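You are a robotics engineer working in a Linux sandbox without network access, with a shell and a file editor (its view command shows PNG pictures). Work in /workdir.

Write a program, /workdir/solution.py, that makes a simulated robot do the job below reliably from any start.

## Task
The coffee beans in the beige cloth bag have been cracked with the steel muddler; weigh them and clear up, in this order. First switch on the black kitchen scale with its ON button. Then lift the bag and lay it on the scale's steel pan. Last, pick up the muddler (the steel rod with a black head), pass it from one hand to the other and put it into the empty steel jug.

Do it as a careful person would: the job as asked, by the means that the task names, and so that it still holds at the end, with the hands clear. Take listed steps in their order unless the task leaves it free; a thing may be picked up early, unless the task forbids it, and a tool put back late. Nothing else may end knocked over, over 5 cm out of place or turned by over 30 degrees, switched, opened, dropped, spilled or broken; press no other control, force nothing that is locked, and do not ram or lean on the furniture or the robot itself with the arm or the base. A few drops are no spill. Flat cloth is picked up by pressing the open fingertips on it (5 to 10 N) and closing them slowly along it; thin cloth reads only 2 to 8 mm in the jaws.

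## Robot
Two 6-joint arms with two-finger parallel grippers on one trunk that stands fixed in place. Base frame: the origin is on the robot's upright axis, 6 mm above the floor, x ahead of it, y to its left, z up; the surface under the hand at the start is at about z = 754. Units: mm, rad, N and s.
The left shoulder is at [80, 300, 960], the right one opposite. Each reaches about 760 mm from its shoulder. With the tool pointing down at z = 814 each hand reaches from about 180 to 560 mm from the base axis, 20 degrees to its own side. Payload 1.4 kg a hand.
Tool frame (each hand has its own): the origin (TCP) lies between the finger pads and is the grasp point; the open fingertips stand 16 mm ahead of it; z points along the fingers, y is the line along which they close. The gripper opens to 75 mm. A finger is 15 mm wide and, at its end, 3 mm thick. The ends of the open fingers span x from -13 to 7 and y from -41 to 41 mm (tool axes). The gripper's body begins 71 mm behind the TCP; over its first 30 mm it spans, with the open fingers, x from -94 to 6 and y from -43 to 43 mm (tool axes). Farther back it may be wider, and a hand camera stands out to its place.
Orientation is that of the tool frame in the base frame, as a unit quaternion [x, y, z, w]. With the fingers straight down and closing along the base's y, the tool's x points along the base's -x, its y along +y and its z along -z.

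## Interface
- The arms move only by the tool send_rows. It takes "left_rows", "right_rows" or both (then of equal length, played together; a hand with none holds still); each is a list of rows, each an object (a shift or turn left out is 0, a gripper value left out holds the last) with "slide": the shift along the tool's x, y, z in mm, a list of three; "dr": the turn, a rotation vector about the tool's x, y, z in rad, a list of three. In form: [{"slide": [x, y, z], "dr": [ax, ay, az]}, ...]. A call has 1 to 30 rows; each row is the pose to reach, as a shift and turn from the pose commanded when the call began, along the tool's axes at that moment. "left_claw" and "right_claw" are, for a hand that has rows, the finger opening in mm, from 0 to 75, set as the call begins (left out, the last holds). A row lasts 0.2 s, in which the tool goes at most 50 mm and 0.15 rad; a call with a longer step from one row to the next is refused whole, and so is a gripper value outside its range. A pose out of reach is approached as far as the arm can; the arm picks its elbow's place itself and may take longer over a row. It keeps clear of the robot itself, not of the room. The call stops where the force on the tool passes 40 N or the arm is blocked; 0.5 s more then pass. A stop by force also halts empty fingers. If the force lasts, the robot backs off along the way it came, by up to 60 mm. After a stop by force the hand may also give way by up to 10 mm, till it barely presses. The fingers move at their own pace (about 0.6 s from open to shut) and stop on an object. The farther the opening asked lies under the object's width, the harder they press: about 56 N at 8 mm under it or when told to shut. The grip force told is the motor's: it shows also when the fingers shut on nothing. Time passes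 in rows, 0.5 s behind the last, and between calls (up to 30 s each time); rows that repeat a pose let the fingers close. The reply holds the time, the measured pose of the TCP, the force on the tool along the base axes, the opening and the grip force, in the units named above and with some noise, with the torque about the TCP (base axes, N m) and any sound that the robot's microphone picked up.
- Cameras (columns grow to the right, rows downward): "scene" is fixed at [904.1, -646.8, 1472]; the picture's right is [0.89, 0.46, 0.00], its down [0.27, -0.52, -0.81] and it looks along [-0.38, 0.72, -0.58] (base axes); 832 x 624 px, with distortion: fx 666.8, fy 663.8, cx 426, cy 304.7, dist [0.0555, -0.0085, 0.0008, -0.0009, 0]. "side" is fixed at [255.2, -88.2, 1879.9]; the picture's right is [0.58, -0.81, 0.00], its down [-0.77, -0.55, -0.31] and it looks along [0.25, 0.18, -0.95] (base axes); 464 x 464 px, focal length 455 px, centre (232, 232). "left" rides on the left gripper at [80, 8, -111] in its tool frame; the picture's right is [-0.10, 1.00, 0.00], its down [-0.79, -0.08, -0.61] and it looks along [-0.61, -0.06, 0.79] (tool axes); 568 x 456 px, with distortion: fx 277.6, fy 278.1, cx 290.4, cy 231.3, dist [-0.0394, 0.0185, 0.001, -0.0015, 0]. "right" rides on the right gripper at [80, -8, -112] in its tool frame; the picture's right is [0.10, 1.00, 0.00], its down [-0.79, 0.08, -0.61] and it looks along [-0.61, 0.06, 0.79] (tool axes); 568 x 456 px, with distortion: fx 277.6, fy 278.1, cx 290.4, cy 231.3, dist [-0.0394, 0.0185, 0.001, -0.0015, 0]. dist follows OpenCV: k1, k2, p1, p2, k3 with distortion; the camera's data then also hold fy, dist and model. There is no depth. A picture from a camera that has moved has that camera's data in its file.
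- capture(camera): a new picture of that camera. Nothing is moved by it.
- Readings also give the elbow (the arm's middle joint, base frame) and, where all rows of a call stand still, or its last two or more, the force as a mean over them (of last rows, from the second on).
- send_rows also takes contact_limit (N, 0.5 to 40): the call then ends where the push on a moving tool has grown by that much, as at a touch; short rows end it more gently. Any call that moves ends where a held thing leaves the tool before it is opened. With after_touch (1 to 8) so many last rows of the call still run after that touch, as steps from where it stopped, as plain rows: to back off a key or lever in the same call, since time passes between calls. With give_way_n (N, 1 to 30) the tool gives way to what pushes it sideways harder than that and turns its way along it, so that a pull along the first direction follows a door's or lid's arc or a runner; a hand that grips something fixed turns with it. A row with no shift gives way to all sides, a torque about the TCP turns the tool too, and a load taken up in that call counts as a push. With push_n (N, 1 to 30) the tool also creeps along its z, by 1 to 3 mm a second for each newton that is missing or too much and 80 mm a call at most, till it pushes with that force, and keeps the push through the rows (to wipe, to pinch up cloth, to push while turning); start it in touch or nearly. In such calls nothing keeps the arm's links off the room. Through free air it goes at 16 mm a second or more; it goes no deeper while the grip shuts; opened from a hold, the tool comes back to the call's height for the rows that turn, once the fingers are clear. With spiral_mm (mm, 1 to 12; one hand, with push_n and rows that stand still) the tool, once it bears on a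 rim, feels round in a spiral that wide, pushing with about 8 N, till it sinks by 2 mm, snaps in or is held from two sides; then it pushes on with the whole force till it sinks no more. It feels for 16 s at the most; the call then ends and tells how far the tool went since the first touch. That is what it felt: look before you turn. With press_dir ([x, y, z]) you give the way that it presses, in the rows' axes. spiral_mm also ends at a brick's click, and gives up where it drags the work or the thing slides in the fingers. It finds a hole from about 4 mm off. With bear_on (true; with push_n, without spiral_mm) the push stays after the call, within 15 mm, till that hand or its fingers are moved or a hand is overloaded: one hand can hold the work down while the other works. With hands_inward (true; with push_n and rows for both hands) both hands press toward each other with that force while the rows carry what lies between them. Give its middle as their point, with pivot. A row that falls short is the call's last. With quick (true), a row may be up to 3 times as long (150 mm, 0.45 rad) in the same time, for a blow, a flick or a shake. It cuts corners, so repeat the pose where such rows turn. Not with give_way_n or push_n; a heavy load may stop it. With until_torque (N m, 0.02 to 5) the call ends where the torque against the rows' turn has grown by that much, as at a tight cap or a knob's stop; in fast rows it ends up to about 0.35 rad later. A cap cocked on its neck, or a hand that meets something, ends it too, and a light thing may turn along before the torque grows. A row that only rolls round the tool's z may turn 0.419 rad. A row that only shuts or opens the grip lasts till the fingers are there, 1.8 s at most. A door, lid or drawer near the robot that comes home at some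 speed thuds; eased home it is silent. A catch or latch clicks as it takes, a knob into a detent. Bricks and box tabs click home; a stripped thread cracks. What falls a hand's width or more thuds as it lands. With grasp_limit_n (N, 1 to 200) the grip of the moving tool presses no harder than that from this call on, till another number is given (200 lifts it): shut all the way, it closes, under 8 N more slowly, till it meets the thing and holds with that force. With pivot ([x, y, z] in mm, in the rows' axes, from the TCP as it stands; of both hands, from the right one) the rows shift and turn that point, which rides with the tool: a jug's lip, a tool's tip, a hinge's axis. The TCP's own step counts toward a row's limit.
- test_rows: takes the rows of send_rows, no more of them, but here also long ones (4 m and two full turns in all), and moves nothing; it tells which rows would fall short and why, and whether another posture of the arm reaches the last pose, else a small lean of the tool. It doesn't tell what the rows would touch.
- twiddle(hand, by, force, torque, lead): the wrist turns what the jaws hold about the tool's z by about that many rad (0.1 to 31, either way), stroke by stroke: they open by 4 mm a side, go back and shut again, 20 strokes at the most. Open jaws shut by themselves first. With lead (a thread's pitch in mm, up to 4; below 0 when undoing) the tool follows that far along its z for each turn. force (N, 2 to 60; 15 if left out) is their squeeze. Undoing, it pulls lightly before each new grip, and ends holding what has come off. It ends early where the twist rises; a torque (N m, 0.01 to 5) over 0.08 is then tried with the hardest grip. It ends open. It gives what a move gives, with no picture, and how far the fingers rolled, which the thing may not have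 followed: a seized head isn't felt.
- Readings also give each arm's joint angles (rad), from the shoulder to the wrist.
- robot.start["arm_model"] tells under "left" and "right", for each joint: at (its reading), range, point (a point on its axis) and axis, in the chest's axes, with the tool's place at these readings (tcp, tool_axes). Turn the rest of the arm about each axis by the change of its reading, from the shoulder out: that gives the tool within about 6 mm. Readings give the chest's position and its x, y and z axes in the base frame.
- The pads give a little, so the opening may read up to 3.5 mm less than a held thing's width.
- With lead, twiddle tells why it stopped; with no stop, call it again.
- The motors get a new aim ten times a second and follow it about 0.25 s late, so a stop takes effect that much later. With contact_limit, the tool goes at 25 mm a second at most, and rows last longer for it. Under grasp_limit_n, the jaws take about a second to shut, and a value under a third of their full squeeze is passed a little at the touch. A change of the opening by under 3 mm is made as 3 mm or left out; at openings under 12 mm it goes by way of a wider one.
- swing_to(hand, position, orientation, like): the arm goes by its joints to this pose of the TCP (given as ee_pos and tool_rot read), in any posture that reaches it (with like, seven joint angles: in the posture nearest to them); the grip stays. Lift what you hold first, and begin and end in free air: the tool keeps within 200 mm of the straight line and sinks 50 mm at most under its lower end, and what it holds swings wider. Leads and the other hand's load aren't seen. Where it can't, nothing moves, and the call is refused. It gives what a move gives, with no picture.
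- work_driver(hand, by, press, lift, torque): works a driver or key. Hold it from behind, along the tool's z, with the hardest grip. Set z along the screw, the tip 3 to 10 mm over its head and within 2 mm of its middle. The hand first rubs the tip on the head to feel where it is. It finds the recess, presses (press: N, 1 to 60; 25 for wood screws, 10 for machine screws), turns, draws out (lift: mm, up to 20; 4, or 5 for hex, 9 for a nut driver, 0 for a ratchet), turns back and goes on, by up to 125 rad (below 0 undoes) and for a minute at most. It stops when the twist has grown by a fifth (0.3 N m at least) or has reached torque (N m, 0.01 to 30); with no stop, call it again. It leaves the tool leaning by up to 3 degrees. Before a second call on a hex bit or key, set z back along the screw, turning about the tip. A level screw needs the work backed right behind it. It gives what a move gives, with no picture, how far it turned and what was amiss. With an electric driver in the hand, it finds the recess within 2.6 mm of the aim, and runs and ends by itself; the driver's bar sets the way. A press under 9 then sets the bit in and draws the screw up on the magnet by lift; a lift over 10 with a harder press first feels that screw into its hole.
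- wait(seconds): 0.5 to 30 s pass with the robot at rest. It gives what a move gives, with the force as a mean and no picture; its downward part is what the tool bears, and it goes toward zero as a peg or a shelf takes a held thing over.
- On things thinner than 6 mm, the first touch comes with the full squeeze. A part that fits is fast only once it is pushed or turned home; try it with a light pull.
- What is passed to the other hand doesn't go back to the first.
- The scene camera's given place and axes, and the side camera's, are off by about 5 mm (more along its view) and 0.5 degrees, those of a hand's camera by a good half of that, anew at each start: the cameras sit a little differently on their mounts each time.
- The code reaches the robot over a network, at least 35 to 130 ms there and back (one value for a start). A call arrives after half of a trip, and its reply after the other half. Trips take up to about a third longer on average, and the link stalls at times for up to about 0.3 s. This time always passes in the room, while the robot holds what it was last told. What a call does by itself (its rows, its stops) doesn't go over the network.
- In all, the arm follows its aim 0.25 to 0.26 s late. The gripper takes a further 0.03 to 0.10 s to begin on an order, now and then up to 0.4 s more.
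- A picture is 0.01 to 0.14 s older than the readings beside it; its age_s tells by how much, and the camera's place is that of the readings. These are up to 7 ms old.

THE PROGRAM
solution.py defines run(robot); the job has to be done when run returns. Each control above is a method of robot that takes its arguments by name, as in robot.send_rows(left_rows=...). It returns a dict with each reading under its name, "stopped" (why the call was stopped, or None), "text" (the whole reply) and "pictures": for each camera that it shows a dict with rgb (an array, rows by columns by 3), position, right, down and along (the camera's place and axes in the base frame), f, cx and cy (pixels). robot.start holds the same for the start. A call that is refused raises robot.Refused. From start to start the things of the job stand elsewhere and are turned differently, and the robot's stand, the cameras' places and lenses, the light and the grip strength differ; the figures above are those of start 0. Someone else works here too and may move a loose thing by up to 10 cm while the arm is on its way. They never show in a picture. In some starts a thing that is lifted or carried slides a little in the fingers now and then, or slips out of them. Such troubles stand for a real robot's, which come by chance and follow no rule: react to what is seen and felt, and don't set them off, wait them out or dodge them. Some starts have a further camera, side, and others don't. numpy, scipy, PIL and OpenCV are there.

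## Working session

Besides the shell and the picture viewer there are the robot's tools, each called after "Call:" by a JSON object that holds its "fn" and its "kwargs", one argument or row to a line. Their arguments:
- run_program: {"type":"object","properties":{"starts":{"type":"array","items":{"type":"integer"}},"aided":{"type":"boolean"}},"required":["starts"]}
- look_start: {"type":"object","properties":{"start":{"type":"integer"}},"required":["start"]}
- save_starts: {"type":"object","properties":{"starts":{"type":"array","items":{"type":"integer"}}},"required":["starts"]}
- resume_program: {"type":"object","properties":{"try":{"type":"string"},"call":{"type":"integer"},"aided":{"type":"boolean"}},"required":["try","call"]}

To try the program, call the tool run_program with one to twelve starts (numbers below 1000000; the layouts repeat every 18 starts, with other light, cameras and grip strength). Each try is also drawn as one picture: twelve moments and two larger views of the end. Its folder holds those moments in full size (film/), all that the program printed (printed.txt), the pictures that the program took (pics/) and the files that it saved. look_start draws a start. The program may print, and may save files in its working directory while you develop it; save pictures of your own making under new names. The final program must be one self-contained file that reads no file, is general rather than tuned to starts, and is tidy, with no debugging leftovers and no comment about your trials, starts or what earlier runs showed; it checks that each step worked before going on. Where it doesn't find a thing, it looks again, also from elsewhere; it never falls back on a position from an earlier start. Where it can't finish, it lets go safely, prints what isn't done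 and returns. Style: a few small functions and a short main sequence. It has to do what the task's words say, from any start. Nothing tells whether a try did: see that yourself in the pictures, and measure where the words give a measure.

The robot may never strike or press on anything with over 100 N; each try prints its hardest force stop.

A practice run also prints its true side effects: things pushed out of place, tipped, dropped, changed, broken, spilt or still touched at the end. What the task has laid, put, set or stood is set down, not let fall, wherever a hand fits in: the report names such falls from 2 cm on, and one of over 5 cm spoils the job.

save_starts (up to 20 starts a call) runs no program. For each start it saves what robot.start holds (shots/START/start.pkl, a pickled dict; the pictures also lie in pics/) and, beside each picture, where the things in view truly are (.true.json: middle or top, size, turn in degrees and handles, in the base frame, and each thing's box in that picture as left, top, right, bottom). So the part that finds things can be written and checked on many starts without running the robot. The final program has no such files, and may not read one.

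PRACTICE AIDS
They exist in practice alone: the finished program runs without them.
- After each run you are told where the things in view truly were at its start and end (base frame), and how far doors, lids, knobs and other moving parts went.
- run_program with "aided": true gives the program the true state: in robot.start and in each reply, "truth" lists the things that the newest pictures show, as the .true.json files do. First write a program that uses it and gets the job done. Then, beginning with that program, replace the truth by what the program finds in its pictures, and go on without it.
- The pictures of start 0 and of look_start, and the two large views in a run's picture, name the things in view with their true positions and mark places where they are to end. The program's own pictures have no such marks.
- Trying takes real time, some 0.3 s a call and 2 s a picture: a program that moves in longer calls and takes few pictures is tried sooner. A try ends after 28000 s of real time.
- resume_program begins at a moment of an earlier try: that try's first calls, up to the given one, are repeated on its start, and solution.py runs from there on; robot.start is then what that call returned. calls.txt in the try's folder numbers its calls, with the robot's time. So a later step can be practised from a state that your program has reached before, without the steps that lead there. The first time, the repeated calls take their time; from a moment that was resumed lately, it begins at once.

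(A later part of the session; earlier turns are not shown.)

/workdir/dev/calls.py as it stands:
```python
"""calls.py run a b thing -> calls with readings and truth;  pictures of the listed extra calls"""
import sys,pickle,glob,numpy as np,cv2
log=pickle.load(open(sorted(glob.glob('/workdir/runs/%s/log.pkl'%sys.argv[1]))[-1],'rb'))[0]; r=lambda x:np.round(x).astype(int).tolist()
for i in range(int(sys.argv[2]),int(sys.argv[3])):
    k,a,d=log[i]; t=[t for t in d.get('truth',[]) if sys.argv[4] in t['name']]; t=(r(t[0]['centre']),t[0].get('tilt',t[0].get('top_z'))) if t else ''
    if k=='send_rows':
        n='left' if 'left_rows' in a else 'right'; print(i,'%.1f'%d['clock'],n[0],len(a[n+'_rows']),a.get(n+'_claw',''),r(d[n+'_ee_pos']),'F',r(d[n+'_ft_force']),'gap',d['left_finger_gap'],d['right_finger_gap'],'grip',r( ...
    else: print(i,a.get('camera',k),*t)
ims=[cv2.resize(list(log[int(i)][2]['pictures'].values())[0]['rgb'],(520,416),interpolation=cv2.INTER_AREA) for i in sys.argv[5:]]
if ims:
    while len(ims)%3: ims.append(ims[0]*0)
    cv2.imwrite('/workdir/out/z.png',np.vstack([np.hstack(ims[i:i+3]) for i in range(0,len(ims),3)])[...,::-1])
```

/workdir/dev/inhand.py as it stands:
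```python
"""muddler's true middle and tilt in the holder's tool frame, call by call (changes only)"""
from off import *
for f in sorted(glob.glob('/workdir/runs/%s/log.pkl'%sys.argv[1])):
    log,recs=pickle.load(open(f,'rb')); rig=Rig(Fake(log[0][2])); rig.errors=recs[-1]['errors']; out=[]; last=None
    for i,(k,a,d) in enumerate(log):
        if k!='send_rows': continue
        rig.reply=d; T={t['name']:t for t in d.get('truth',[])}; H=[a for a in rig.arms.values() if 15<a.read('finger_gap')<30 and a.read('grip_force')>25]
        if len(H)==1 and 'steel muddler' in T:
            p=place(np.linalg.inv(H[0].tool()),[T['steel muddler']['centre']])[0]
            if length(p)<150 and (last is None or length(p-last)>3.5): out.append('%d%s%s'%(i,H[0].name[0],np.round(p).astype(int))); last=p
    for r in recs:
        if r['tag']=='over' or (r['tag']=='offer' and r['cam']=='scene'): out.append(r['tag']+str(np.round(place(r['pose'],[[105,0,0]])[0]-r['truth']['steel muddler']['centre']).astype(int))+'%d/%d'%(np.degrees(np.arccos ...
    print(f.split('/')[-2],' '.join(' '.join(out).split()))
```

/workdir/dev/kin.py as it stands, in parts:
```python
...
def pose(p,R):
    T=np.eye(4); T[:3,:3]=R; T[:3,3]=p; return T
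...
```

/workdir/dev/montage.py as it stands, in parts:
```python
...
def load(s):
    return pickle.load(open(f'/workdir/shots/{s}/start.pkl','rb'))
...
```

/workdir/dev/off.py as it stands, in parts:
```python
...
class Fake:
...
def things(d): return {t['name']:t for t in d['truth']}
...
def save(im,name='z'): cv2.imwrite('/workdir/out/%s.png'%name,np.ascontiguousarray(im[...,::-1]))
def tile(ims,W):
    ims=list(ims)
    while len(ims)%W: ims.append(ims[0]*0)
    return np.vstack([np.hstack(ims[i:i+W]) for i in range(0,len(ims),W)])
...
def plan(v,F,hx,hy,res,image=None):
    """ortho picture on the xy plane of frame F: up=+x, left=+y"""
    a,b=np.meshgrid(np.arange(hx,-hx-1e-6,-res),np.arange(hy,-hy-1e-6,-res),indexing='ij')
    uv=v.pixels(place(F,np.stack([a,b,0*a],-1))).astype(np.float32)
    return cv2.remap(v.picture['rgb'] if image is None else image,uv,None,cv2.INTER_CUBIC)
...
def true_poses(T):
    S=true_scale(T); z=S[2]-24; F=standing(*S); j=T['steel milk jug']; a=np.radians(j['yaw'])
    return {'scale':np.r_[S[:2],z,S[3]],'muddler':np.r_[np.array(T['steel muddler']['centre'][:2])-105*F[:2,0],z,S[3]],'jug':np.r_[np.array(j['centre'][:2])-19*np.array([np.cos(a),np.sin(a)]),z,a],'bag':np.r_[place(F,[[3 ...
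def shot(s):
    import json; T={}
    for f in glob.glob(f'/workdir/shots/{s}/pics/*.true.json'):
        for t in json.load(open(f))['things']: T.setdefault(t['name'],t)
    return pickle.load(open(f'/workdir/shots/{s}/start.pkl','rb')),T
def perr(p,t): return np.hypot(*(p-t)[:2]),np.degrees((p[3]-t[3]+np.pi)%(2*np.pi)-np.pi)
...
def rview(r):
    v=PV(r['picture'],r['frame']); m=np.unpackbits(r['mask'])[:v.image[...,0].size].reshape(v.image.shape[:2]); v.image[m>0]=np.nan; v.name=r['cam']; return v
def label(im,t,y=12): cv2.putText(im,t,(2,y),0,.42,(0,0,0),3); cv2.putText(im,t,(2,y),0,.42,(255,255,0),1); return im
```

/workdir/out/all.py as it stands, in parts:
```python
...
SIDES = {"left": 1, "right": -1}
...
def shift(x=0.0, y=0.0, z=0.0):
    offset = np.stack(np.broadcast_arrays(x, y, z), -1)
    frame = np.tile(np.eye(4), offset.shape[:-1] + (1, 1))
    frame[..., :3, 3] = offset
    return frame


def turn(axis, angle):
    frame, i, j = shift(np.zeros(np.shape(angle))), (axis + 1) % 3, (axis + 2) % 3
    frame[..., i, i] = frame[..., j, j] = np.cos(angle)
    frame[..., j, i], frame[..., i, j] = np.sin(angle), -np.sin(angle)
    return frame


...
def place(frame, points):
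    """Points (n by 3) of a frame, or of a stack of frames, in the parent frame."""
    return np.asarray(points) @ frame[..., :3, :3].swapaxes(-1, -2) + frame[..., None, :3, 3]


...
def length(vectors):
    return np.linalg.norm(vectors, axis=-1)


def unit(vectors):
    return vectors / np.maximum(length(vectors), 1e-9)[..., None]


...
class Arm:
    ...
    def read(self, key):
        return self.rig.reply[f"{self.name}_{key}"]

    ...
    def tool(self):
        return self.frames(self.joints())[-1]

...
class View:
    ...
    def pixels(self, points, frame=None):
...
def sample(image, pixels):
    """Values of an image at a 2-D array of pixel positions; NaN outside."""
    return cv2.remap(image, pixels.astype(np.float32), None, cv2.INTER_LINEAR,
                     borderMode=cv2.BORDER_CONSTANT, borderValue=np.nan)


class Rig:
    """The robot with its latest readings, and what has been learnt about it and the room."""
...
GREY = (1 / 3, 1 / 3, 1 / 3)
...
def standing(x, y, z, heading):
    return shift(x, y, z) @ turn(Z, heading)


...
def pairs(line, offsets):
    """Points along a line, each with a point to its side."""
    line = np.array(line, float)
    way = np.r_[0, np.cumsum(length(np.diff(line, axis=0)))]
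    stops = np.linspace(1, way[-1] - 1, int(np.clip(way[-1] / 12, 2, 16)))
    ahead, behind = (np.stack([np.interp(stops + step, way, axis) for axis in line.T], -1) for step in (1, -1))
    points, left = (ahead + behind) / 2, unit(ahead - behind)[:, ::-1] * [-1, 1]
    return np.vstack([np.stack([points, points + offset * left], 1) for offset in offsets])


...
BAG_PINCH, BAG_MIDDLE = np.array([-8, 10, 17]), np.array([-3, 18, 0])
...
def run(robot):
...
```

Call:
{"fn": "run_program", "kwargs": {
  "starts": [10,11,13,15,16,17,19,24],
  "aided": true
}}

```text
start 10: the program ran to its end; ended at 355 s after 205 calls; force stops 0; side effects: none; picture: runs/019_start10/film.png
truly, at the start (base frame, mm): power button middle [301.0, 114.0, 777.0], slid to -0.0 (shut 0.0, open 1.0); cloth bag middle [780.0, 304.0, 791.0]; scale pan top [407.0, 62.0, 784.0], turned -92.0 degrees; steel muddler middle [494.0, -181.0, 773.0], turned -92.0 degrees; steel milk jug middle [486.0, 213.0, 815.0], turned 6.0 degrees; grey plastic tub middle [587.0, -456.0, 821.0], turned -92.0 degrees; kitchen scale middle [377.0, 64.0, 772.0], turned -92.0 degrees; tare button middle [297.0, 18.0, 777.0], slid to -0.0 (shut 0.0, open 1.0); dish rack middle [625.0, -523.0, 833.0], turned -92.0 degrees; long steel spoon middle [693.0, -447.0, 828.0], turned -92.0 degrees; blue-handled spoon middle [714.0, -411.0, 848.0], turned 88.0 degrees; drawstring middle [709.0, 375.0, 768.0]; steel drain tray middle [627.0, -537.0, 768.0], turned -92.0 degrees; tall glass middle [241.0, -672.0, 835.0], turned -92.0 degrees; long steel spoon middle [669.0, -600.0, 771.0], turned -127.0 degrees; round wooden board middle [797.0, 251.0, 773.0], turned -92.0 degrees
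truly, at the end (base frame, mm): power button middle [301.0, 114.0, 777.0], slid to -0.0 (shut 0.0, open 1.0); cloth bag middle [409.0, 74.0, 800.0]; scale pan top [407.0, 62.0, 784.0], turned -92.0 degrees; steel muddler middle [441.0, 208.0, 869.0], turned -82.0 degrees; steel milk jug middle [486.0, 213.0, 815.0], turned 7.0 degrees; tall glass middle [241.0, -672.0, 835.0], turned -92.0 degrees; drawstring middle [326.0, 114.0, 785.0]; grey plastic tub middle [587.0, -456.0, 821.0], turned -92.0 degrees; kitchen scale middle [377.0, 64.0, 772.0], turned -92.0 degrees; dish rack middle [625.0, -523.0, 833.0], turned -92.0 degrees; tare button middle [297.0, 18.0, 777.0], slid to -0.0 (shut 0.0, open 1.0)
truly, parts that move: power button slides from 0 (shut) to 1 (open) mm: -0 at the start, -0 to 1.2 on the way, -0 at the end; tare button slides from 0 (shut) to 1 (open) mm: -0 at the start, -0 to -0 on the way, -0 at the end; kettle lid turns from 0 (shut) to 82 (open) degrees: -0 at the start, -0 to -0 on the way, -0 at the end; kettle switch turns from 0 (shut) to 14 (open) degrees: 0 at the start, 0 to 0 on the way, 0 at the end; wire clasp turns from 0 (shut) to 100 (open) degrees: -0 at the start, -0 to -0 on the way, -0 at the end; swing stopper turns from 0 (shut) to 110 (open) degrees: 0 at the start, 0 to 0 on the way, 0 at the end; frother button slides from 0 (shut) to 1 (open) mm: -0 at the start, -0 to -0 on the way, -0 at the end

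start 11: the program ran to its end; ended at 344 s after 201 calls; force stops 0; side effects: none; picture: runs/019_start11/film.png
truly, at the start (base frame, mm): power button middle [274.0, -147.0, 771.0], slid to -0.0 (shut 0.0, open 1.0); cloth bag middle [770.0, -285.0, 785.0]; scale pan top [327.0, -253.0, 778.0], turned -129.0 degrees; steel muddler middle [249.0, -499.0, 767.0], turned -129.0 degrees; steel milk jug middle [554.0, 35.0, 809.0], turned 12.0 degrees; kitchen scale middle [304.0, -234.0, 766.0], turned -129.0 degrees; tare button middle [213.0, -222.0, 771.0], slid to -0.0 (shut 0.0, open 1.0); clear plastic cup middle [570.0, -542.0, 804.0], turned -109.0 degrees; round wooden board middle [752.0, -338.0, 767.0], turned -129.0 degrees; drawstring middle [756.0, -186.0, 762.0]; filter plate middle [572.0, -663.0, 876.0], turned -129.0 degrees; coffee drip filter middle [572.0, -663.0, 920.0], turned -129.0 degrees; measuring jug middle [562.0, -647.0, 813.0], turned 121.0 degrees; filter lid middle [572.0, -663.0, 976.0], turned -129.0 degrees
truly, at the end (base frame, mm): power button middle [274.0, -147.0, 771.0], slid to -0.0 (shut 0.0, open 1.0); cloth bag middle [354.0, -248.0, 790.0]; scale pan top [327.0, -253.0, 778.0], turned -129.0 degrees; steel muddler middle [515.0, 37.0, 863.0], turned -120.0 degrees; steel milk jug middle [554.0, 35.0, 809.0], turned 12.0 degrees; tare button middle [213.0, -222.0, 771.0], slid to -0.0 (shut 0.0, open 1.0); kitchen scale middle [304.0, -234.0, 766.0], turned -129.0 degrees; drawstring middle [396.0, -186.0, 764.0]; clear plastic cup middle [570.0, -542.0, 804.0], turned -109.0 degrees; filter lid middle [572.0, -663.0, 976.0], turned -129.0 degrees; grey plastic tub middle [157.0,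 -775.0, 815.0], turned -129.0 degrees; coffee drip filter middle [572.0, -663.0, 920.0], turned -129.0 degrees; filter plate middle [572.0, -663.0, 876.0], turned -129.0 degrees; blue-handled spoon middle [287.0, -815.0, 842.0], turned 51.0 degrees
truly, parts that move: power button slides from 0 (shut) to 1 (open) mm: -0 at the start, -0 to 1.2 on the way, -0 at the end; tare button slides from 0 (shut) to 1 (open) mm: -0 at the start, -0 to -0 on the way, -0 at the end; wire clasp turns from 0 (shut) to 100 (open) degrees: -0 at the start, -0 to -0 on the way, -0 at the end; swing stopper turns from 0 (shut) to 110 (open) degrees: 0 at the start, 0 to 0 on the way, 0 at the end; frother button slides from 0 (shut) to 1 (open) mm: -0 at the start, -0 to -0 on the way, -0 at the end

start 13: the program ran to its end; ended at 373 s after 219 calls; force stops 0; side effects: none; picture: runs/019_start13/film.png
truly, at the start (base frame, mm): power button middle [343.0, 112.0, 786.0], slid to -0.0 (shut 0.0, open 1.0); cloth bag middle [790.0, 368.0, 800.0]; scale pan top [456.0, 76.0, 794.0], turned -84.0 degrees; steel muddler middle [576.0, -153.0, 782.0], turned -84.0 degrees; steel milk jug middle [457.0, 418.0, 825.0], turned -48.0 degrees; kitchen scale middle [426.0, 72.0, 782.0], turned -84.0 degrees; tare button middle [353.0, 16.0, 786.0], slid to -0.0 (shut 0.0, open 1.0); grey plastic tub middle [707.0, -412.0, 830.0], turned -84.0 degrees; drawstring middle [710.0, 428.0, 777.0]; dish rack middle [755.0, -472.0, 842.0], turned -84.0 degrees; long steel spoon middle [811.0, -388.0, 838.0], turned -84.0 degrees; steel drain tray middle [759.0, -486.0, 778.0], turned -84.0 degrees; blue-handled spoon middle [827.0, -349.0, 857.0], turned 96.0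 degrees; round wooden board middle [815.0, 318.0, 782.0], turned -84.0 degrees
truly, at the end (base frame, mm): power button middle [343.0, 112.0, 786.0], slid to -0.0 (shut 0.0, open 1.0); cloth bag middle [459.0, 89.0, 810.0]; scale pan top [456.0, 76.0, 794.0], turned -84.0 degrees; steel muddler middle [424.0, 426.0, 879.0], turned -57.0 degrees; steel milk jug middle [456.0, 417.0, 825.0], turned -49.0 degrees; tall glass middle [396.0, -675.0, 845.0], turned -84.0 degrees; drawstring middle [374.0, 121.0, 794.0]; kitchen scale middle [426.0, 72.0, 782.0], turned -84.0 degrees; tare button middle [353.0, 16.0, 786.0], slid to -0.0 (shut 0.0, open 1.0)
truly, parts that move: power button slides from 0 (shut) to 1 (open) mm: -0 at the start, -0 to 1.2 on the way, -0 at the end; tare button slides from 0 (shut) to 1 (open) mm: -0 at the start, -0 to -0 on the way, -0 at the end; kettle lid turns from 0 (shut) to 82 (open) degrees: -0 at the start, -0 to -0 on the way, -0 at the end; kettle switch turns from 0 (shut) to 14 (open) degrees: 0 at the start, 0 to 0 on the way, 0 at the end; frother button slides from 0 (shut) to 1 (open) mm: -0 at the start, -0 to -0 on the way, -0 at the end; wire clasp turns from 0 (shut) to 100 (open) degrees: -0 at the start, -0 to -0 on the way, -0 at the end; swing stopper turns from 0 (shut) to 110 (open) degrees: 0 at the start, 0 to 0 on the way, 0 at the end

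start 15: the program ran to its end; ended at 346 s after 206 calls; force stops 0; side effects: none; picture: runs/019_start15/film.png
truly, at the start (base frame, mm): power button middle [340.0, -122.0, 775.0], slid to -0.0 (shut 0.0, open 1.0); cloth bag middle [829.0, -285.0, 789.0]; scale pan top [388.0, -230.0, 782.0], turned -132.0 degrees; steel muddler middle [297.0, -471.0, 771.0], turned -132.0 degrees; steel milk jug middle [541.0, 16.0, 813.0], turned -172.0 degrees; kitchen scale middle [366.0, -210.0, 770.0], turned -132.0 degrees; tare button middle [276.0, -193.0, 775.0], slid to -0.0 (shut 0.0, open 1.0); clear plastic cup middle [615.0, -531.0, 807.0], turned -112.0 degrees; filter plate middle [611.0, -652.0, 880.0], turned -132.0 degrees; coffee drip filter middle [611.0, -652.0, 923.0], turned -132.0 degrees; measuring jug middle [602.0, -635.0, 817.0], turned 118.0 degrees; filter lid middle [611.0, -652.0, 980.0], turned -132.0 degrees; round wooden board middle [808.0, -337.0, 771.0], turned -132.0 degrees
truly, at the end (base frame, mm): cloth bag middle [362.0, -194.0, 796.0]; scale pan top [388.0, -230.0, 782.0], turned -132.0 degrees; steel muddler middle [542.0, 32.0, 867.0], turned -121.0 degrees; steel milk jug middle [541.0, 16.0, 813.0], turned -172.0 degrees; tare button middle [276.0, -193.0, 775.0], slid to -0.0 (shut 0.0, open 1.0); kitchen scale middle [366.0, -210.0, 770.0], turned -132.0 degrees; drawstring middle [310.0, -149.0, 783.0]; grey plastic tub middle [191.0, -742.0, 819.0], turned -132.0 degrees; blue-handled spoon middle [319.0, -789.0, 846.0], turned 48.0 degrees; long steel spoon middle [279.0, -803.0, 826.0], turned -132.0 degrees; clear plastic cup middle [615.0, -531.0, 807.0], turned -112.0 degrees; filter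 lid middle [611.0, -652.0, 980.0], turned -132.0 degrees
truly, parts that move: power button slides from 0 (shut) to 1 (open) mm: -0 at the start, -0 to 1.2 on the way, -0 at the end; tare button slides from 0 (shut) to 1 (open) mm: -0 at the start, -0 to -0 on the way, -0 at the end; wire clasp turns from 0 (shut) to 100 (open) degrees: -0 at the start, -0 to -0 on the way, -0 at the end; swing stopper turns from 0 (shut) to 110 (open) degrees: 0 at the start, 0 to 0 on the way, 0 at the end; frother button slides from 0 (shut) to 1 (open) mm: -0 at the start, -0 to -0 on the way, -0 at the end

start 16: the program ran to its end; ended at 351 s after 201 calls; force stops 0; side effects: none; picture: runs/019_start16/film.png
truly, at the start (base frame, mm): power button middle [274.0, -199.0, 783.0], slid to -0.0 (shut 0.0, open 1.0); cloth bag middle [750.0, -396.0, 797.0]; scale pan top [314.0, -310.0, 790.0], turned -136.0 degrees; steel muddler middle [207.0, -545.0, 779.0], turned -136.0 degrees; steel milk jug middle [606.0, -56.0, 821.0], turned -169.0 degrees; kitchen scale middle [293.0, -288.0, 778.0], turned -136.0 degrees; tare button middle [205.0, -265.0, 783.0], slid to -0.0 (shut 0.0, open 1.0); clear plastic cup middle [520.0, -627.0, 816.0], turned -116.0 degrees; drawstring middle [748.0, -296.0, 774.0]; round wooden board middle [725.0, -446.0, 779.0], turned -136.0 degrees
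truly, at the end (base frame, mm): power button middle [274.0, -199.0, 783.0], slid to -0.0 (shut 0.0, open 1.0); cloth bag middle [328.0, -317.0, 803.0]; scale pan top [314.0, -310.0, 790.0], turned -136.0 degrees; steel muddler middle [605.0, -48.0, 874.0], turned -113.0 degrees; steel milk jug middle [606.0, -56.0, 821.0], turned -169.0 degrees; kitchen scale middle [293.0, -288.0, 778.0], turned -136.0 degrees; tare button middle [205.0, -265.0, 783.0], slid to -0.0 (shut 0.0, open 1.0); drawstring middle [378.0, -243.0, 775.0]; clear plastic cup middle [520.0, -627.0, 816.0], turned -116.0 degrees; filter lid middle [507.0, -747.0, 988.0], turned -136.0 degrees; coffee drip filter middle [507.0, -747.0, 932.0], turned -136.0 degrees
truly, parts that move: power button slides from 0 (shut) to 1 (open) mm: -0 at the start, -0 to 1.2 on the way, -0 at the end; tare button slides from 0 (shut) to 1 (open) mm: -0 at the start, -0 to -0 on the way, -0 at the end; wire clasp turns from 0 (shut) to 100 (open) degrees: -0 at the start, -0 to -0 on the way, -0 at the end; swing stopper turns from 0 (shut) to 110 (open) degrees: 0 at the start, 0 to 0 on the way, 0 at the end; frother button slides from 0 (shut) to 1 (open) mm: -0 at the start, -0 to -0 on the way, -0 at the end

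start 17: the program ran to its end; ended at 369 s after 207 calls; force stops 0; side effects: none; picture: runs/019_start17/film.png
truly, at the start (base frame, mm): power button middle [372.0, 77.0, 784.0], slid to -0.0 (shut 0.0, open 1.0); cloth bag middle [815.0, 339.0, 798.0]; scale pan top [485.0, 42.0, 791.0], turned -83.0 degrees; steel muddler middle [608.0, -184.0, 780.0], turned -83.0 degrees; steel milk jug middle [515.0, 240.0, 822.0], turned -74.0 degrees; kitchen scale middle [455.0, 39.0, 779.0], turned -83.0 degrees; tare button middle [383.0, -18.0, 784.0], slid to -0.0 (shut 0.0, open 1.0); drawstring middle [734.0, 398.0, 775.0]; grey plastic tub middle [743.0, -442.0, 828.0], turned -83.0 degrees; tall glass middle [435.0, -709.0, 842.0], turned -83.0 degrees; dish rack middle [792.0, -501.0, 840.0], turned -83.0 degrees
truly, at the end (base frame, mm): power button middle [372.0, 77.0, 784.0], slid to -0.0 (shut 0.0, open 1.0); cloth bag middle [483.0, 44.0, 806.0]; scale pan top [485.0, 42.0, 791.0], turned -83.0 degrees; steel muddler middle [489.0, 255.0, 877.0], turned -85.0 degrees; steel milk jug middle [515.0, 240.0, 822.0], turned -74.0 degrees; tall glass middle [435.0, -709.0, 842.0], turned -83.0 degrees; drawstring middle [398.0, 77.0, 792.0]; tare button middle [383.0, -18.0, 784.0], slid to -0.0 (shut 0.0, open 1.0)
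truly, parts that move: power button slides from 0 (shut) to 1 (open) mm: -0 at the start, -0 to 1.2 on the way, -0 at the end; tare button slides from 0 (shut) to 1 (open) mm: -0 at the start, -0 to -0 on the way, -0 at the end; kettle lid turns from 0 (shut) to 82 (open) degrees: -0 at the start, -0 to -0 on the way, -0 at the end; frother button slides from 0 (shut) to 1 (open) mm: -0 at the start, -0 to -0 on the way, -0 at the end; wire clasp turns from 0 (shut) to 100 (open) degrees: -0 at the start, -0 to -0 on the way, -0 at the end; swing stopper turns from 0 (shut) to 110 (open) degrees: 0 at the start, 0 to 0 on the way, 0 at the end; whisk turns from 0 (shut) to 360 (open) degrees: 0.1 at the start, 0.1 to 0.1 on the way, 0.1 at the end

start 19: the program ran to its end; ended at 353 s after 200 calls; force stops 0; side effects: none; picture: runs/019_start19/film.png
truly, at the start (base frame, mm): power button middle [274.0, -172.0, 767.0], slid to -0.0 (shut 0.0, open 1.0); cloth bag middle [740.0, 47.0, 781.0]; scale pan top [383.0, -217.0, 775.0], turned -88.0 degrees; steel muddler middle [484.0, -454.0, 763.0], turned -88.0 degrees; steel milk jug middle [360.0, 173.0, 806.0], turned -161.0 degrees; kitchen scale middle [353.0, -218.0, 763.0], turned -88.0 degrees; tare button middle [276.0, -268.0, 767.0], slid to -0.0 (shut 0.0, open 1.0); milk frother middle [694.0, 358.0, 773.0], turned -66.0 degrees; frother button middle [709.0, 360.0, 786.0], slid to -0.0 (shut 0.0, open 1.0); drawstring middle [665.0, 113.0, 758.0]; clear plastic cup middle [756.0, -278.0, 800.0], turned -68.0 degrees; phone middle [726.0, 443.0, 788.0], turned -38.0 degrees; brown pot lid middle [697.0, 590.0, 817.0], turned -48.0 degrees; small brown pot middle [700.0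, 600.0, 790.0], turned -88.0 degrees; sealed cup sleeve middle [777.0, 507.0, 933.0], turned -88.0 degrees; steel saucer middle [700.0, 586.0, 764.0], turned -88.0 degrees
truly, at the end (base frame, mm): power button middle [274.0, -172.0, 767.0], slid to -0.0 (shut 0.0, open 1.0); cloth bag middle [387.0, -215.0, 791.0]; scale pan top [383.0, -217.0, 775.0], turned -88.0 degrees; steel muddler middle [358.0, 186.0, 860.0], turned -107.0 degrees; steel milk jug middle [360.0, 173.0, 806.0], turned -161.0 degrees; tare button middle [276.0, -268.0, 767.0], slid to -0.0 (shut 0.0, open 1.0); kitchen scale middle [353.0, -218.0, 763.0], turned -88.0 degrees; drawstring middle [390.0, -123.0, 762.0]
truly, parts that move: power button slides from 0 (shut) to 1 (open) mm: -0 at the start, -0 to 1.2 on the way, -0 at the end; tare button slides from 0 (shut) to 1 (open) mm: -0 at the start, -0 to -0 on the way, -0 at the end; frother button slides from 0 (shut) to 1 (open) mm: -0 at the start, -0 to -0 on the way, -0 at the end; whisk turns from 0 (shut) to 360 (open) degrees: 0.1 at the start, 0.1 to 0.1 on the way, 0.1 at the end; swing stopper turns from 0 (shut) to 110 (open) degrees: 0 at the start, 0 to 0 on the way, 0 at the end; wire clasp turns from 0 (shut) to 100 (open) degrees: -0 at the start, -0 to -0 on the way, -0 at the end

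start 24: the program ran to its end; ended at 290 s after 159 calls; force stops 1, the hardest at 40 N; side effects: muddler is still touched; picture: runs/019_start24/film.png
truly, at the start (base frame, mm): power button middle [279.0, -149.0, 782.0], slid to -0.0 (shut 0.0, open 1.0); cloth bag middle [734.0, -390.0, 796.0]; scale pan top [308.0, -263.0, 789.0], turned -142.0 degrees; steel muddler middle [180.0, -487.0, 778.0], turned -142.0 degrees; steel milk jug middle [426.0, -89.0, 820.0], turned 98.0 degrees; kitchen scale middle [290.0, -239.0, 777.0], turned -142.0 degrees; tare button middle [204.0, -208.0, 782.0], slid to -0.0 (shut 0.0, open 1.0); clear plastic cup middle [484.0, -598.0, 815.0], turned -122.0 degrees; round wooden board middle [705.0, -437.0, 778.0], turned -142.0 degrees; drawstring middle [742.0, -290.0, 773.0]; filter plate middle [459.0, -717.0, 887.0], turned -142.0 degrees; measuring jug middle [453.0, -698.0, 824.0], turned 108.0 degrees; coffee drip filter middle [459.0, -717.0, 931.0], turned -142.0 degrees; filter lid middle [459.0, -717.0, 987.0], turned -142.0 degrees
truly, at the end (base frame, mm): cloth bag middle [321.0, -247.0, 804.0]; scale pan top [308.0, -263.0, 789.0], turned -142.0 degrees; steel muddler middle [185.0, -495.0, 801.0], turned 173.0 degrees; steel milk jug middle [426.0, -89.0, 820.0], turned 98.0 degrees; kitchen scale middle [290.0, -239.0, 777.0], turned -142.0 degrees; tare button middle [204.0, -208.0, 782.0], slid to -0.0 (shut 0.0, open 1.0); grey plastic tub middle [31.0, -736.0, 826.0], turned -142.0 degrees; drawstring middle [250.0, -190.0, 790.0]; blue-handled spoon middle [148.0, -804.0, 853.0], turned 38.0 degrees; clear plastic cup middle [484.0, -598.0, 815.0], turned -122.0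 degrees; measuring jug middle [453.0, -698.0, 824.0], turned 108.0 degrees; dish rack middle [5.0, -809.0, 838.0], turned -142.0 degrees; filter plate middle [459.0, -717.0, 887.0], turned -142.0 degrees; coffee drip filter middle [459.0, -717.0, 931.0], turned -142.0 degrees; steel drain tray middle [-5.0, -819.0, 773.0], turned -142.0 degrees; filter lid middle [459.0, -717.0, 987.0], turned -142.0 degrees
truly, parts that move: power button slides from 0 (shut) to 1 (open) mm: -0 at the start, -0 to 1.2 on the way, -0 at the end; tare button slides from 0 (shut) to 1 (open) mm: -0 at the start, -0 to -0 on the way, -0 at the end; wire clasp turns from 0 (shut) to 100 (open) degrees: -0 at the start, -0 to -0 on the way, -0 at the end; swing stopper turns from 0 (shut) to 110 (open) degrees: 0 at the start, 0 to 0 on the way, 0 at the end; whisk turns from 0 (shut) to 360 (open) degrees: 0.1 at the start, 0.1 to 0.1 on the way, 0.1 at the end
put_away the right arm stopped: stopped in row 12 (right hand): the force on the tool passed its limit at 40 N (the readings are from after the stop); the commanded pose is now the measured one
```

```bash
cd /workdir/dev
python3 inhand.py '019*' | cut -c5-150; grep -h 'travel\|short' ../runs/019*/notes.txt | head; python3 calls.py 019_start24 153 156 muddler;  cat > bagev.py <<'E'
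"""bag's true centre: in the believed bag frame while held, and at release"""
from off import *
for f in sorted(glob.glob('/workdir/runs/%s/log.pkl'%sys.argv[1])):
    log,recs=pickle.load(open(f,'rb')); rig=Rig(Fake(log[0][2])); rig.errors=recs[-1]['errors']; out=[]
    for r in [r for r in recs if r['tag']=='hover' and r['name']=='scale' and r['cam'] in SIDES and r['held'][r['cam']] is not None]:
        arm=rig.arms[r['cam']]; H=r['held'][arm.name]; i=r['call']; loc=lambda B,d:str(np.round(place(np.linalg.inv(B),[things(d)['cloth bag']['centre']])[0]).astype(int))
        out.append('dip %d hover %s'%(np.degrees(-np.arcsin(H[2,2])),loc(r['tools'][arm.name]@H,log[i][2])))
        while log[i][1].get(arm.name+'_claw') is None: i+=1
        rig.reply=log[i-1][2]; B=arm.tool()@H; S=r['found']['scale']
        out.append('tilt %d pan %s down %s g%d open %s after %s'%(np.degrees(np.arccos(B[2,2])),np.round(place(np.linalg.inv(B),[S[:3]+[0,0,24]])[0]).astype(int),loc(B,log[i-1][2]),arm.read('finger_gap'),loc(B,log[i+1][2]),loc(B,log[i+2][2])))
    print(f.split('/')[-2][2:],' '.join(' '.join(out).split()))
E
python3 bagev.py '01[459]*'
```

```text
start10 159r[-39 0 16] 161r[-37 -1 13] 162r[-39 2 14] 180l[18 3 63] offer[ 3 -2 -3]35/34 over[ 1 2 -5]12/12
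start11 155r[-20 0 1] 157r[-16 -1 1] 180l[41 -2 72] offer[ 2 0 -1]25/25 over[3 3 0]11/12
start13 169r[-34 -1 19] 194l[37 1 61] 205l[40 1 58] offer[ 2 -1 0]38/37 over[-1 1 1]12/12
start15 153r[-30 1 7] 156r[-27 -2 7] 176l[32 2 63] 179l[34 0 65] offer[-2 1 2]39/40 over[-1 0 5]12/12
start16 152r[-36 1 7] 156r[-38 -3 7] 169l[56 -1 37] 193l[58 -3 38] offer[-2 3 -3]27/27 over[0 4 0]11/11
start17 162r[-30 -2 21] 164r[-29 1 23] 180l[36 1 62] 183l[36 -2 65] 199l[39 -2 61] offer[-1 1 2]43/43 over[-3 4 4]12/11
start19 161r[-38 -2 17] 179l[19 3 65] 182l[20 -1 69] offer[ 0 -3 0]46/47 over[1 1 2]13/13
start24 154r[-11 0 1]
153 285.6 r 2  [163, -483, 781] F [0, 0, 4] gap 75.1 69.9 grip 0 [180, -487, 778] 90
154 286.8 r 1 0 [161, -483, 781] F [0, 2, 3] gap 75.1 20.5 grip 60 [179, -487, 778] 90
155 289.6 r 14  [169, -492, 804] F [0, 0, -3] gap 75.1 20.5 grip 60 [186, -496, 801] 77
4_start0 dip 28 hover [ 2 35 9] tilt 1 pan [-8 22 -8] down [ 2 36 10] g0 open [-1 22 6] after [-1 22 6]
4_start1 dip 32 hover [-3 31 11] tilt 1 pan [ -9 19 -11] down [-4 30 11] g5 open [-4 28 4] after [-7 26 5]
4_start2 dip 53 hover [ 5 44 8] tilt 8 pan [ 3 18 -5] down [ 6 43 13] g0 open [ 9 38 10] after [13 33 10]
4_start8 dip 55 hover [-4 40 0] tilt 0 pan [-5 15 -6] down [-4 40 5] g4 open [-4 20 3] after [-5 20 4]
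5_start2 dip 56 hover [ 3 39 6] tilt 9 pan [ 1 18 -6] down [ 3 38 12] g2 open [ 4 38 8] after [ 5 37 9]
5_start3 dip 45 hover [-2 34 12] tilt 1 pan [ -5 22 -10] down [-3 33 14] g0 open [-1 34 8] after [-1 34 8]
5_start4 dip 26 hover [ 6 27 14] tilt 1 pan [-6 19 -8] down [ 7 26 17] g6 open [10 26 8] after [ 9 26 8]
5_start5 dip 31 hover [-1 30 10] tilt 1 pan [-5 21 -9] down [-2 31 14] g0 open [ 1 31 8] after [ 1 31 8]
5_start6 dip 49 hover [ 3 31 -7] tilt 0 pan [-1 14 -7] down [ 4 34 5] g0 open [-12 63 3] after [-22 58 124]
5_start7 
5_start8 dip 53 hover [-2 33 16] tilt 1 pan [-5 15 -7] down [-2 32 16] g5 open [ 3 26 9] after [ 3 23 9]
5_start9 dip 44 hover [-3 35 0] tilt 3 pan [-13 20 -10] down [-5 39 11] g3 open [-8 50 7] after [-14 51 8]
9_start10 dip 35 hover [-11 35 15] tilt 1 pan [-4 15 -7] down [-12 34 18] g0 open [-3 30 7] after [-2 27 7]
9_start11 dip 45 hover [ 6 37 12] tilt 1 pan [-5 20 -5] down [ 5 36 14] g0 open [ 0 54 8] after [-9 46 7]
9_start13 dip 32 hover [-4 33 12] tilt 0 pan [-3 16 -4] down [-4 33 16] g2 open [ 0 28 12] after [ 1 28 12]
9_start15 dip 26 hover [ -8 27 -34] tilt 0 pan [-8 19 -8] down [-9 47 6] g0 open [-16 59 5] after [-20 62 5]
9_start16 dip 42 hover [-2 35 9] tilt 1 pan [-5 16 -6] down [-4 36 12] g1 open [-2 34 8] after [-1 29 9]
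9_start17 dip 28 hover [-6 28 12] tilt 0 pan [-2 15 -2] down [-7 28 15] g7 open [-5 15 13] after [-4 15 13]
9_start19 dip 34 hover [-3 31 13] tilt 0 pan [ 0 19 -2] down [-3 30 18] g1 open [-1 25 13] after [ 0 25 12]
9_start24 dip 49 hover [ 0 38 8] tilt 1 pan [ 0 14 -6] down [ 0 37 11] g0 open [12 32 9] after [14 31 10]
```

```bash
cd /workdir/dev
cat > mkdata.py <<'E'
"""labelled views -> out/data.pkl"""
from off import *
D=[]
for f in sorted(glob.glob('/workdir/runs/%s/log.pkl'%sys.argv[1])):
    log,recs=pickle.load(open(f,'rb')); run=f.split('/')[-2]; T0=shot(int(run.split('start')[1])%18)[1]; P0=true_poses(T0); last=None
    for r in recs:
        if r['tag'] not in('measure','false','survey','fixed','hover','low','high'): continue
        T=dict(T0,**r['truth']); P=dict(P0); moved=lambda n:length(np.array(T[n]['centre'])-T0[n]['centre'])>6
        if moved('steel muddler'):
            del P['muddler']
            if length((T['steel muddler']['centre']-P['jug'][:3])[:2])<40 and T['steel muddler']['centre'][2]<P['jug'][2]+125: P['filled']=P.pop('jug')
        if moved('cloth bag'):
            del P['bag']; t=T['cloth bag']
            if t['centre'][2]<P0['scale'][2]+55 and all(h is None or 'muddler' not in P for h in r['held'].values()):
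                a,b=[np.array(x['corners'])[:,:2]@[1,1j] for x in(T0['cloth bag'],t)]; h=P0['bag'][3]+np.angle(((b-b.mean())*np.conj(a-a.mean())).sum())
                P['crumpled']=np.r_[np.array(t['centre'][:2])+32*np.array([np.sin(h),-np.cos(h)]),t['centre'][2]-14,h]; P.pop('scale')
        D.append(dict({k:r[k] for k in('tag','name','cam','picture','frame','mask','pose','table','call')},run=run[1:3]+'_'+run[9:],P=P,rod=T['steel muddler']['centre']))
pickle.dump(D,open('/workdir/out/%s.pkl'%sys.argv[2],'wb')); print(len(D))
E
python3 mkdata.py '01[459]*' data && cat > t6.py <<'E'
from off import *
D=pickle.load(open('/workdir/out/data.pkl','rb')); ims=[]
for key in('jug','filled'):
    seen=set()
    for r in D:
        if r['tag']=='measure' and r['name']=='jug' and key in r['P'] and r['run'] not in seen and r['run'][:2]!='14':
            seen.add(r['run']); ims.append(label(plan(rview(r),standing(*r['P'][key])@shift(z=111),95,95,1.2),r['run']))
save(tile(ims[:30],10))
E
python3 t6.py
```

```text
856
```

View /workdir/out/z.png

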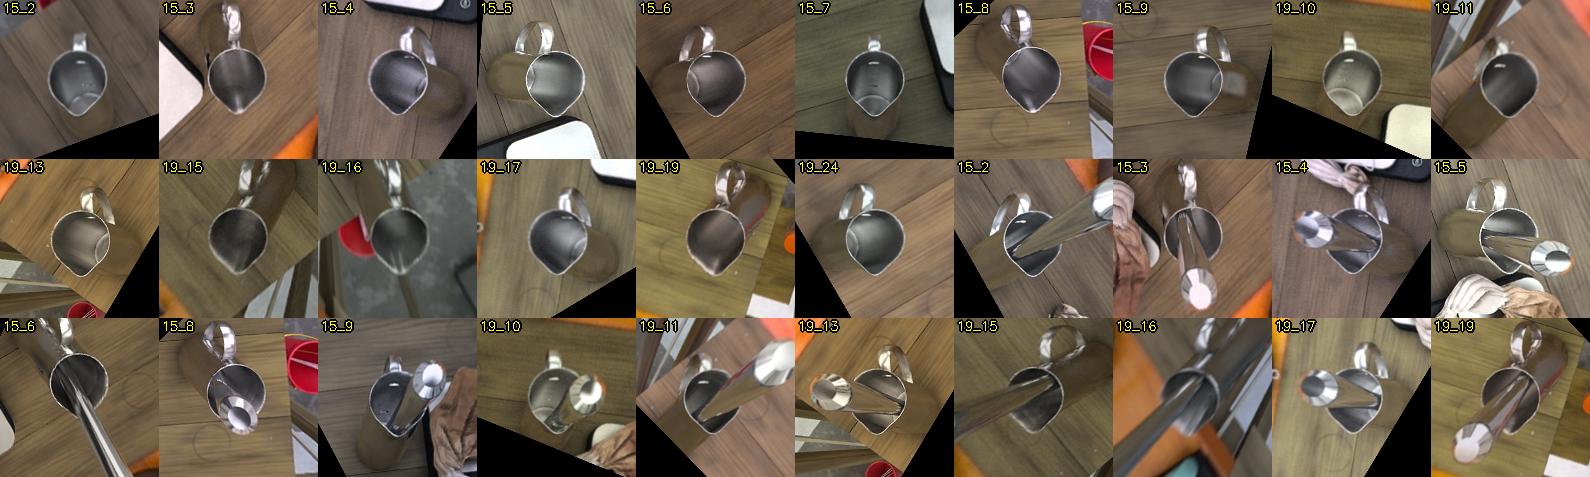

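```bash
cd /workdir/dev && cat > p4_find.py <<'E'


RED, BLUE, COOLNESS, REDNESS = (1, 0, 0), (0, 0, 1), (-1, 0, 1), (1, -1, 0)


def more(step):
    return lambda difference: difference / step


def less(step):
    return more(-step)


def unlike(step):
    return lambda difference: np.abs(difference) / step


def alike(step):
    return lambda difference: 2 - np.abs(difference) / step


def arc(radius, start, end):
    angles = np.radians(np.linspace(start, end, 17))
    return (radius * np.c_[np.cos(angles), np.sin(angles)]).tolist()


# A sketch is a list of strokes: a line seen from above, its height over the thing's foot, the colour mix to
# look at, the offsets to its left to compare with, and how the line should differ from what lies there.
SKETCHES = {
    "scale": [([(-50, -60), (55, -62), (62, 55), (-50, 60)], 24, BLUE, [-28], more(0.5)),
              ([(-86, -55), (-86, 55)], 18, RED, [-25], less(0.9)),
              ([(-85, -67), (-126, -64), (-126, 64), (-85, 67)], 18, RED, [28], less(0.2)),
              ([(-55, -50), (55, -50), (55, 50), (-55, 50)], 24, BLUE, [70], alike(0.15)),
              ([(-108, -16), (-108, 16)], 18, BLUE, [-20, 20], more(0.25))],
    "muddler": [([(35, 0), (115, 0)], 14, BLUE, [-21, 21], more(0.35)),
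                ([(115, 0), (200, 0)], 14, BLUE, [-21, 21], more(0.35)),
                ([(8, 0), (20, 0)], 14, RED, [-21, 21], less(0.25)),
                ([(18, -6), (18, 6)], 20, RED, [-17], less(0.7)),
                ([(9, -6), (9, 6)], 14, RED, [22], less(0.25)),
                ([(198, -4), (198, 4)], 14, BLUE, [-24], more(0.35)),
                ([(10, 26), (190, 26)], 8, GREY, [-52], alike(0.25))],
    "jug": [(arc(26, -160, 160), 111, COOLNESS, [-19], more(0.15)),
            ([(-44, -3)] + arc(35, -135, -15), 111, BLUE, [-5, 4], more(0.22)),
            (arc(35, 15, 135) + [(-44, 3)], 111, BLUE, [-5, 4], more(0.22)),
            ([(44, 0), (58, 0)], 98, BLUE, [-16, 16], more(0.5))],
    "bag": [([(12, 76), (19, 45), (22, 0), (20, -22), (14, -38)], 17, GREY, [-9, 9], less(0.15)),
            ([(-18, 66), (-30, 45), (-44, 20), (-54, 2)], 15, GREY, [-8, 8], less(0.12)),
            ([(22, 81), (35, 62), (48, 44)], 17, GREY, [-7, 7], less(0.12)),
            ([(-30, 73), (-60, 56), (-75, 15), (-72, -20), (-50, -55), (-15, -68)], 3, GREY, [-8, 8], less(0.08)),
            ([(0, 120), (-25, 132), (-60, 135)], 0, BLUE, [-30, 30], more(0.4))],
}


def pairs(line, offsets):
    """Points along a line, each with a point to its side."""
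    line = np.array(line, float)
    way = np.r_[0, np.cumsum(length(np.diff(line, axis=0)))]
    stops = np.linspace(1, way[-1] - 1, int(np.clip(way[-1] / 9, 2, 10)))
    ahead, behind = (np.stack([np.interp(stops + step, way, axis) for axis in line.T], -1) for step in (1, -1))
    points, left = (ahead + behind) / 2, unit(ahead - behind)[:, ::-1] * [-1, 1]
    return np.vstack([np.stack([points, points + offset * left], 1) for offset in offsets])


def likeness(view, sketch, middle, span, step, headings):
    """How well (1 at best) a sketch fits, for each heading and each place of a level grid round a middle."""
    count, faults = 2 * int(span / step) + 1, 0
    for line, height, mix, offsets, test in sketch:
        points = pairs(line, offsets)
        border = int(length(points).max() / step) + 2
        ticks = (np.arange(count + 2 * border) - border - count // 2) * step
        ground = np.stack(np.meshgrid(ticks, ticks, [0.0], indexing="ij"), -1)[:, :, 0] + middle
        tone = sample(view.tone(mix, 0.5), view.pixels(ground + [0, 0, height]))
        tone = cv2.GaussianBlur(tone, (0, 0), min(np.abs(offsets).min() / 4, 3) / step)
        scores = np.zeros((len(headings), count, count), np.float32)
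        for score, heading in zip(scores, headings):
            for (i, j), (k, m) in np.round(points @ turn(Z, heading)[:2, :2].T / step).astype(int) + border:
                difference = tone[i:i + count, j:j + count] - tone[k:k + count, m:m + count]
                score += cv2.patchNaNs(test(difference)).clip(-1, 1)
        faults = faults + (1 - scores / len(points))**2 / len(sketch)
        if 'PARTS' in globals(): PARTS.append(scores / len(points))  # dev
    return 1 - np.sqrt(faults), ground[border:-border, border:-border]


def pinpoint(view, sketch, pose):
    """The score and the middle of the well-fitting poses near a rough one."""
    headings = pose[3] + np.linspace(-15, 15, 11) / size(sketch)
    scores, places = likeness(view, sketch, pose[:3], 12, 1.5, headings)
    weights = np.exp((scores - scores.max()) / 0.02)
    weights /= weights.sum()
    return scores.max(), np.r_[np.tensordot(weights.sum(0), places, 2), weights.sum((1, 2)) @ headings]


def size(sketch):
    return max(length(np.array(stroke[0])).max() for stroke in sketch)


def spot(view, sketch, middle, span):
    """The few poses (x, y, z, heading) round a middle at which a sketch fits best, with their scores."""
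    headings = np.linspace(0, 2 * np.pi, int(size(sketch) / 2), endpoint=False)
    scores, places = likeness(view, sketch, middle, span, 2 + size(sketch) / 65, headings)
    best = []
    for _ in range(3):
        k, i, j = np.unravel_index(scores.argmax(), scores.shape)
        best.append(pinpoint(view, sketch, np.r_[places[i, j], headings[k]]))
        scores[:, length(places - places[i, j]) < 50] = -1
    return sorted(best, key=lambda fit: -fit[0])
E
cat > ev2.py <<'E'
"""ev2.py name tags [sketch] : true / false scores of a sketch on the labelled views"""
import off
from off import *
from multiprocessing import Pool
cv2.setNumThreads(1)
name=sys.argv[1]; tags=sys.argv[2].split(','); SK=SKETCHES[sys.argv[3] if len(sys.argv)>3 else name]; base={'crumpled':'bag','filled':'jug'}.get(name,name)
D=[r for f in sorted(glob.glob('/workdir/out/data*.pkl')) for r in pickle.load(open(f,'rb')) if name in r['P'] and r['tag'] in tags and r['name'] in(base,'') and r['run'][:2]!='14']
def one(i):
    r=D[i]; v=rview(r); t=r['P'][name]; z=t[2]
    m,s={'fixed':([500,0],850),'survey':(r['pose'],450),'false':(r['pose'],140)}.get(r['tag'],(t+[21,-13,0,0],140))
    b=spot(v,SK,[m[0],m[1],z],s); hit=lambda p:perr(p,t)[0]<(35 if base=='bag' else 20) and(base=='jug' or abs(perr(p,t)[1])<30)
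    T=[x for x in b if hit(x[1])]; F=[x for x in b if not hit(x[1]) and not(T and T[0][0]>x[0] and perr(x[1],t)[0]<(220 if name=='muddler' else 100))]; parts=None
    if T and r['tag']=='measure':
        off.PARTS=[]; likeness(v,SK,T[0][1][:3],0,1.5,T[0][1][3:]); parts=[p.item() for p in off.PARTS]; del off.PARTS
    return T[0] if T else(0,None),F[0] if F else(0,None),parts
t0=time.time()
with Pool(2) as p: R=p.map(one,range(len(D)))
q=lambda x:' '.join('%d'%(100*v) for v in x); ims=[]
for tag in tags:
    for cam in(['left','right'],['scene'],['side']):
        I=[i for i,r in enumerate(D) if r['tag']==tag and r['cam'] in cam]
        if not I: continue
        T=[R[i][0][0] for i in I]
        if tag=='survey': T=[max(R[i][0][0] for i in I if D[i]['run']==run) for run in {D[i]['run'] for i in I}]
        print(tag,cam[0],len(I),'| true low',q(sorted(T)[:8]) if tag!='false' else '','med',q([np.median(T)]),'| false high',q(sorted([R[i][1][0] for i in I])[::-1][:6]))
M=[i for i in range(len(D)) if R[i][2]]
if M:
    E=np.array([np.r_[place(np.linalg.inv(standing(*D[i]['P'][name])),[R[i][0][1][:3]])[0][:2],perr(R[i][0][1],D[i]['P'][name])[1]] for i in M])
    print('err mean',E.mean(0),'sd',E.std(0),'max',abs(E).max(0),'parts mean',q(np.mean([R[i][2] for i in M],0)),'min',q(np.min([R[i][2] for i in M],0)),'%ds'%(time.time()-t0))
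C={'muddler':(105,0,14,135),'jug':(0,0,111,90),'bag':(0,30,12,140),'scale':(-30,0,24,140)}[base]
def crop(i,p,t): return label(plan(rview(D[i]),standing(*p)@shift(*C[:3]),C[3],C[3],C[3]/95),'%s %s%s %d'%(D[i]['run'],D[i]['tag'][0],D[i]['cam'][:2],100*t))
L=sorted([i for i in range(len(D)) if D[i]['tag']==tags[0]],key=lambda i:R[i][0][0])[:8]; H=sorted(range(len(D)),key=lambda i:-R[i][1][0])[:8]
save(tile([crop(i,D[i]['P'][name],R[i][0][0]) for i in L]+[crop(i,R[i][1][1],R[i][1][0]) for i in H if R[i][1][0]],8))
E
export OMP_NUM_THREADS=1; for n in scale jug muddler; do python3 ev2.py $n measure,false,fixed; cp ../out/z.png ../out/$n.png; done; python3 -c "
import cv2,numpy as np
cv2.imwrite('/workdir/out/z.png',np.vstack([cv2.resize(cv2.imread('/workdir/out/%s.png'%n),(1520,380)) for n in('jug','muddler')]))"
```

```text
measure left 49 | true low 0 0 0 0 79 80 81 85 med 89 | false high 95 94 83 82 44 43
fixed scene 16 | true low 65 94 98 99 100 100 100 100 med 100 | false high 77 66 64 64 61 60
fixed side 16 | true low 97 99 99 100 100 100 100 100 med 100 | false high 76 73 68 67 66 63
err mean [-0.43  1.18  0.98] sd [3.9  5.88 2.46] max [12.66 17.29  8.68] parts mean 90 100 84 96 99 min 67 100 50 73 97 17s
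measure left 31 | true low 63 67 73 76 76 77 77 78 med 84 | false high 48 45 44 43 42 42
false left 32 | true low  med 0 | false high 56 50 47 47 46 46
fixed scene 16 | true low 0 56 65 67 68 69 71 73 med 73 | false high 51 49 48 47 46 45
fixed side 16 | true low 0 0 0 0 0 42 46 48 med 48 | false high 53 52 50 50 50 50
err mean [ 0.84  0.21 -4.93] sd [ 1.6   1.31 27.2 ] max [  4.3    2.82 153.43] parts mean 88 81 81 96 min 42 50 57 54 14s
measure left 45 | true low 0 0 0 0 0 75 76 76 med 100 | false high 91 88 85 57 53 0
false left 32 | true low  med 0 | false high 70 69 69 69 68 68
fixed scene 16 | true low 0 0 0 0 68 68 99 100 med 100 | false high 86 86 84 79 77 77
fixed side 16 | true low 0 0 0 0 0 0 0 100 med 100 | false high 83 83 79 79 77 77
err mean [-2.09 -1.15  0.62] sd [1.58 3.8  1.4 ] max [4.73 7.44 3.05] parts mean 100 99 90 98 95 98 94 min 100 88 49 74 -4 53 80 23s
```

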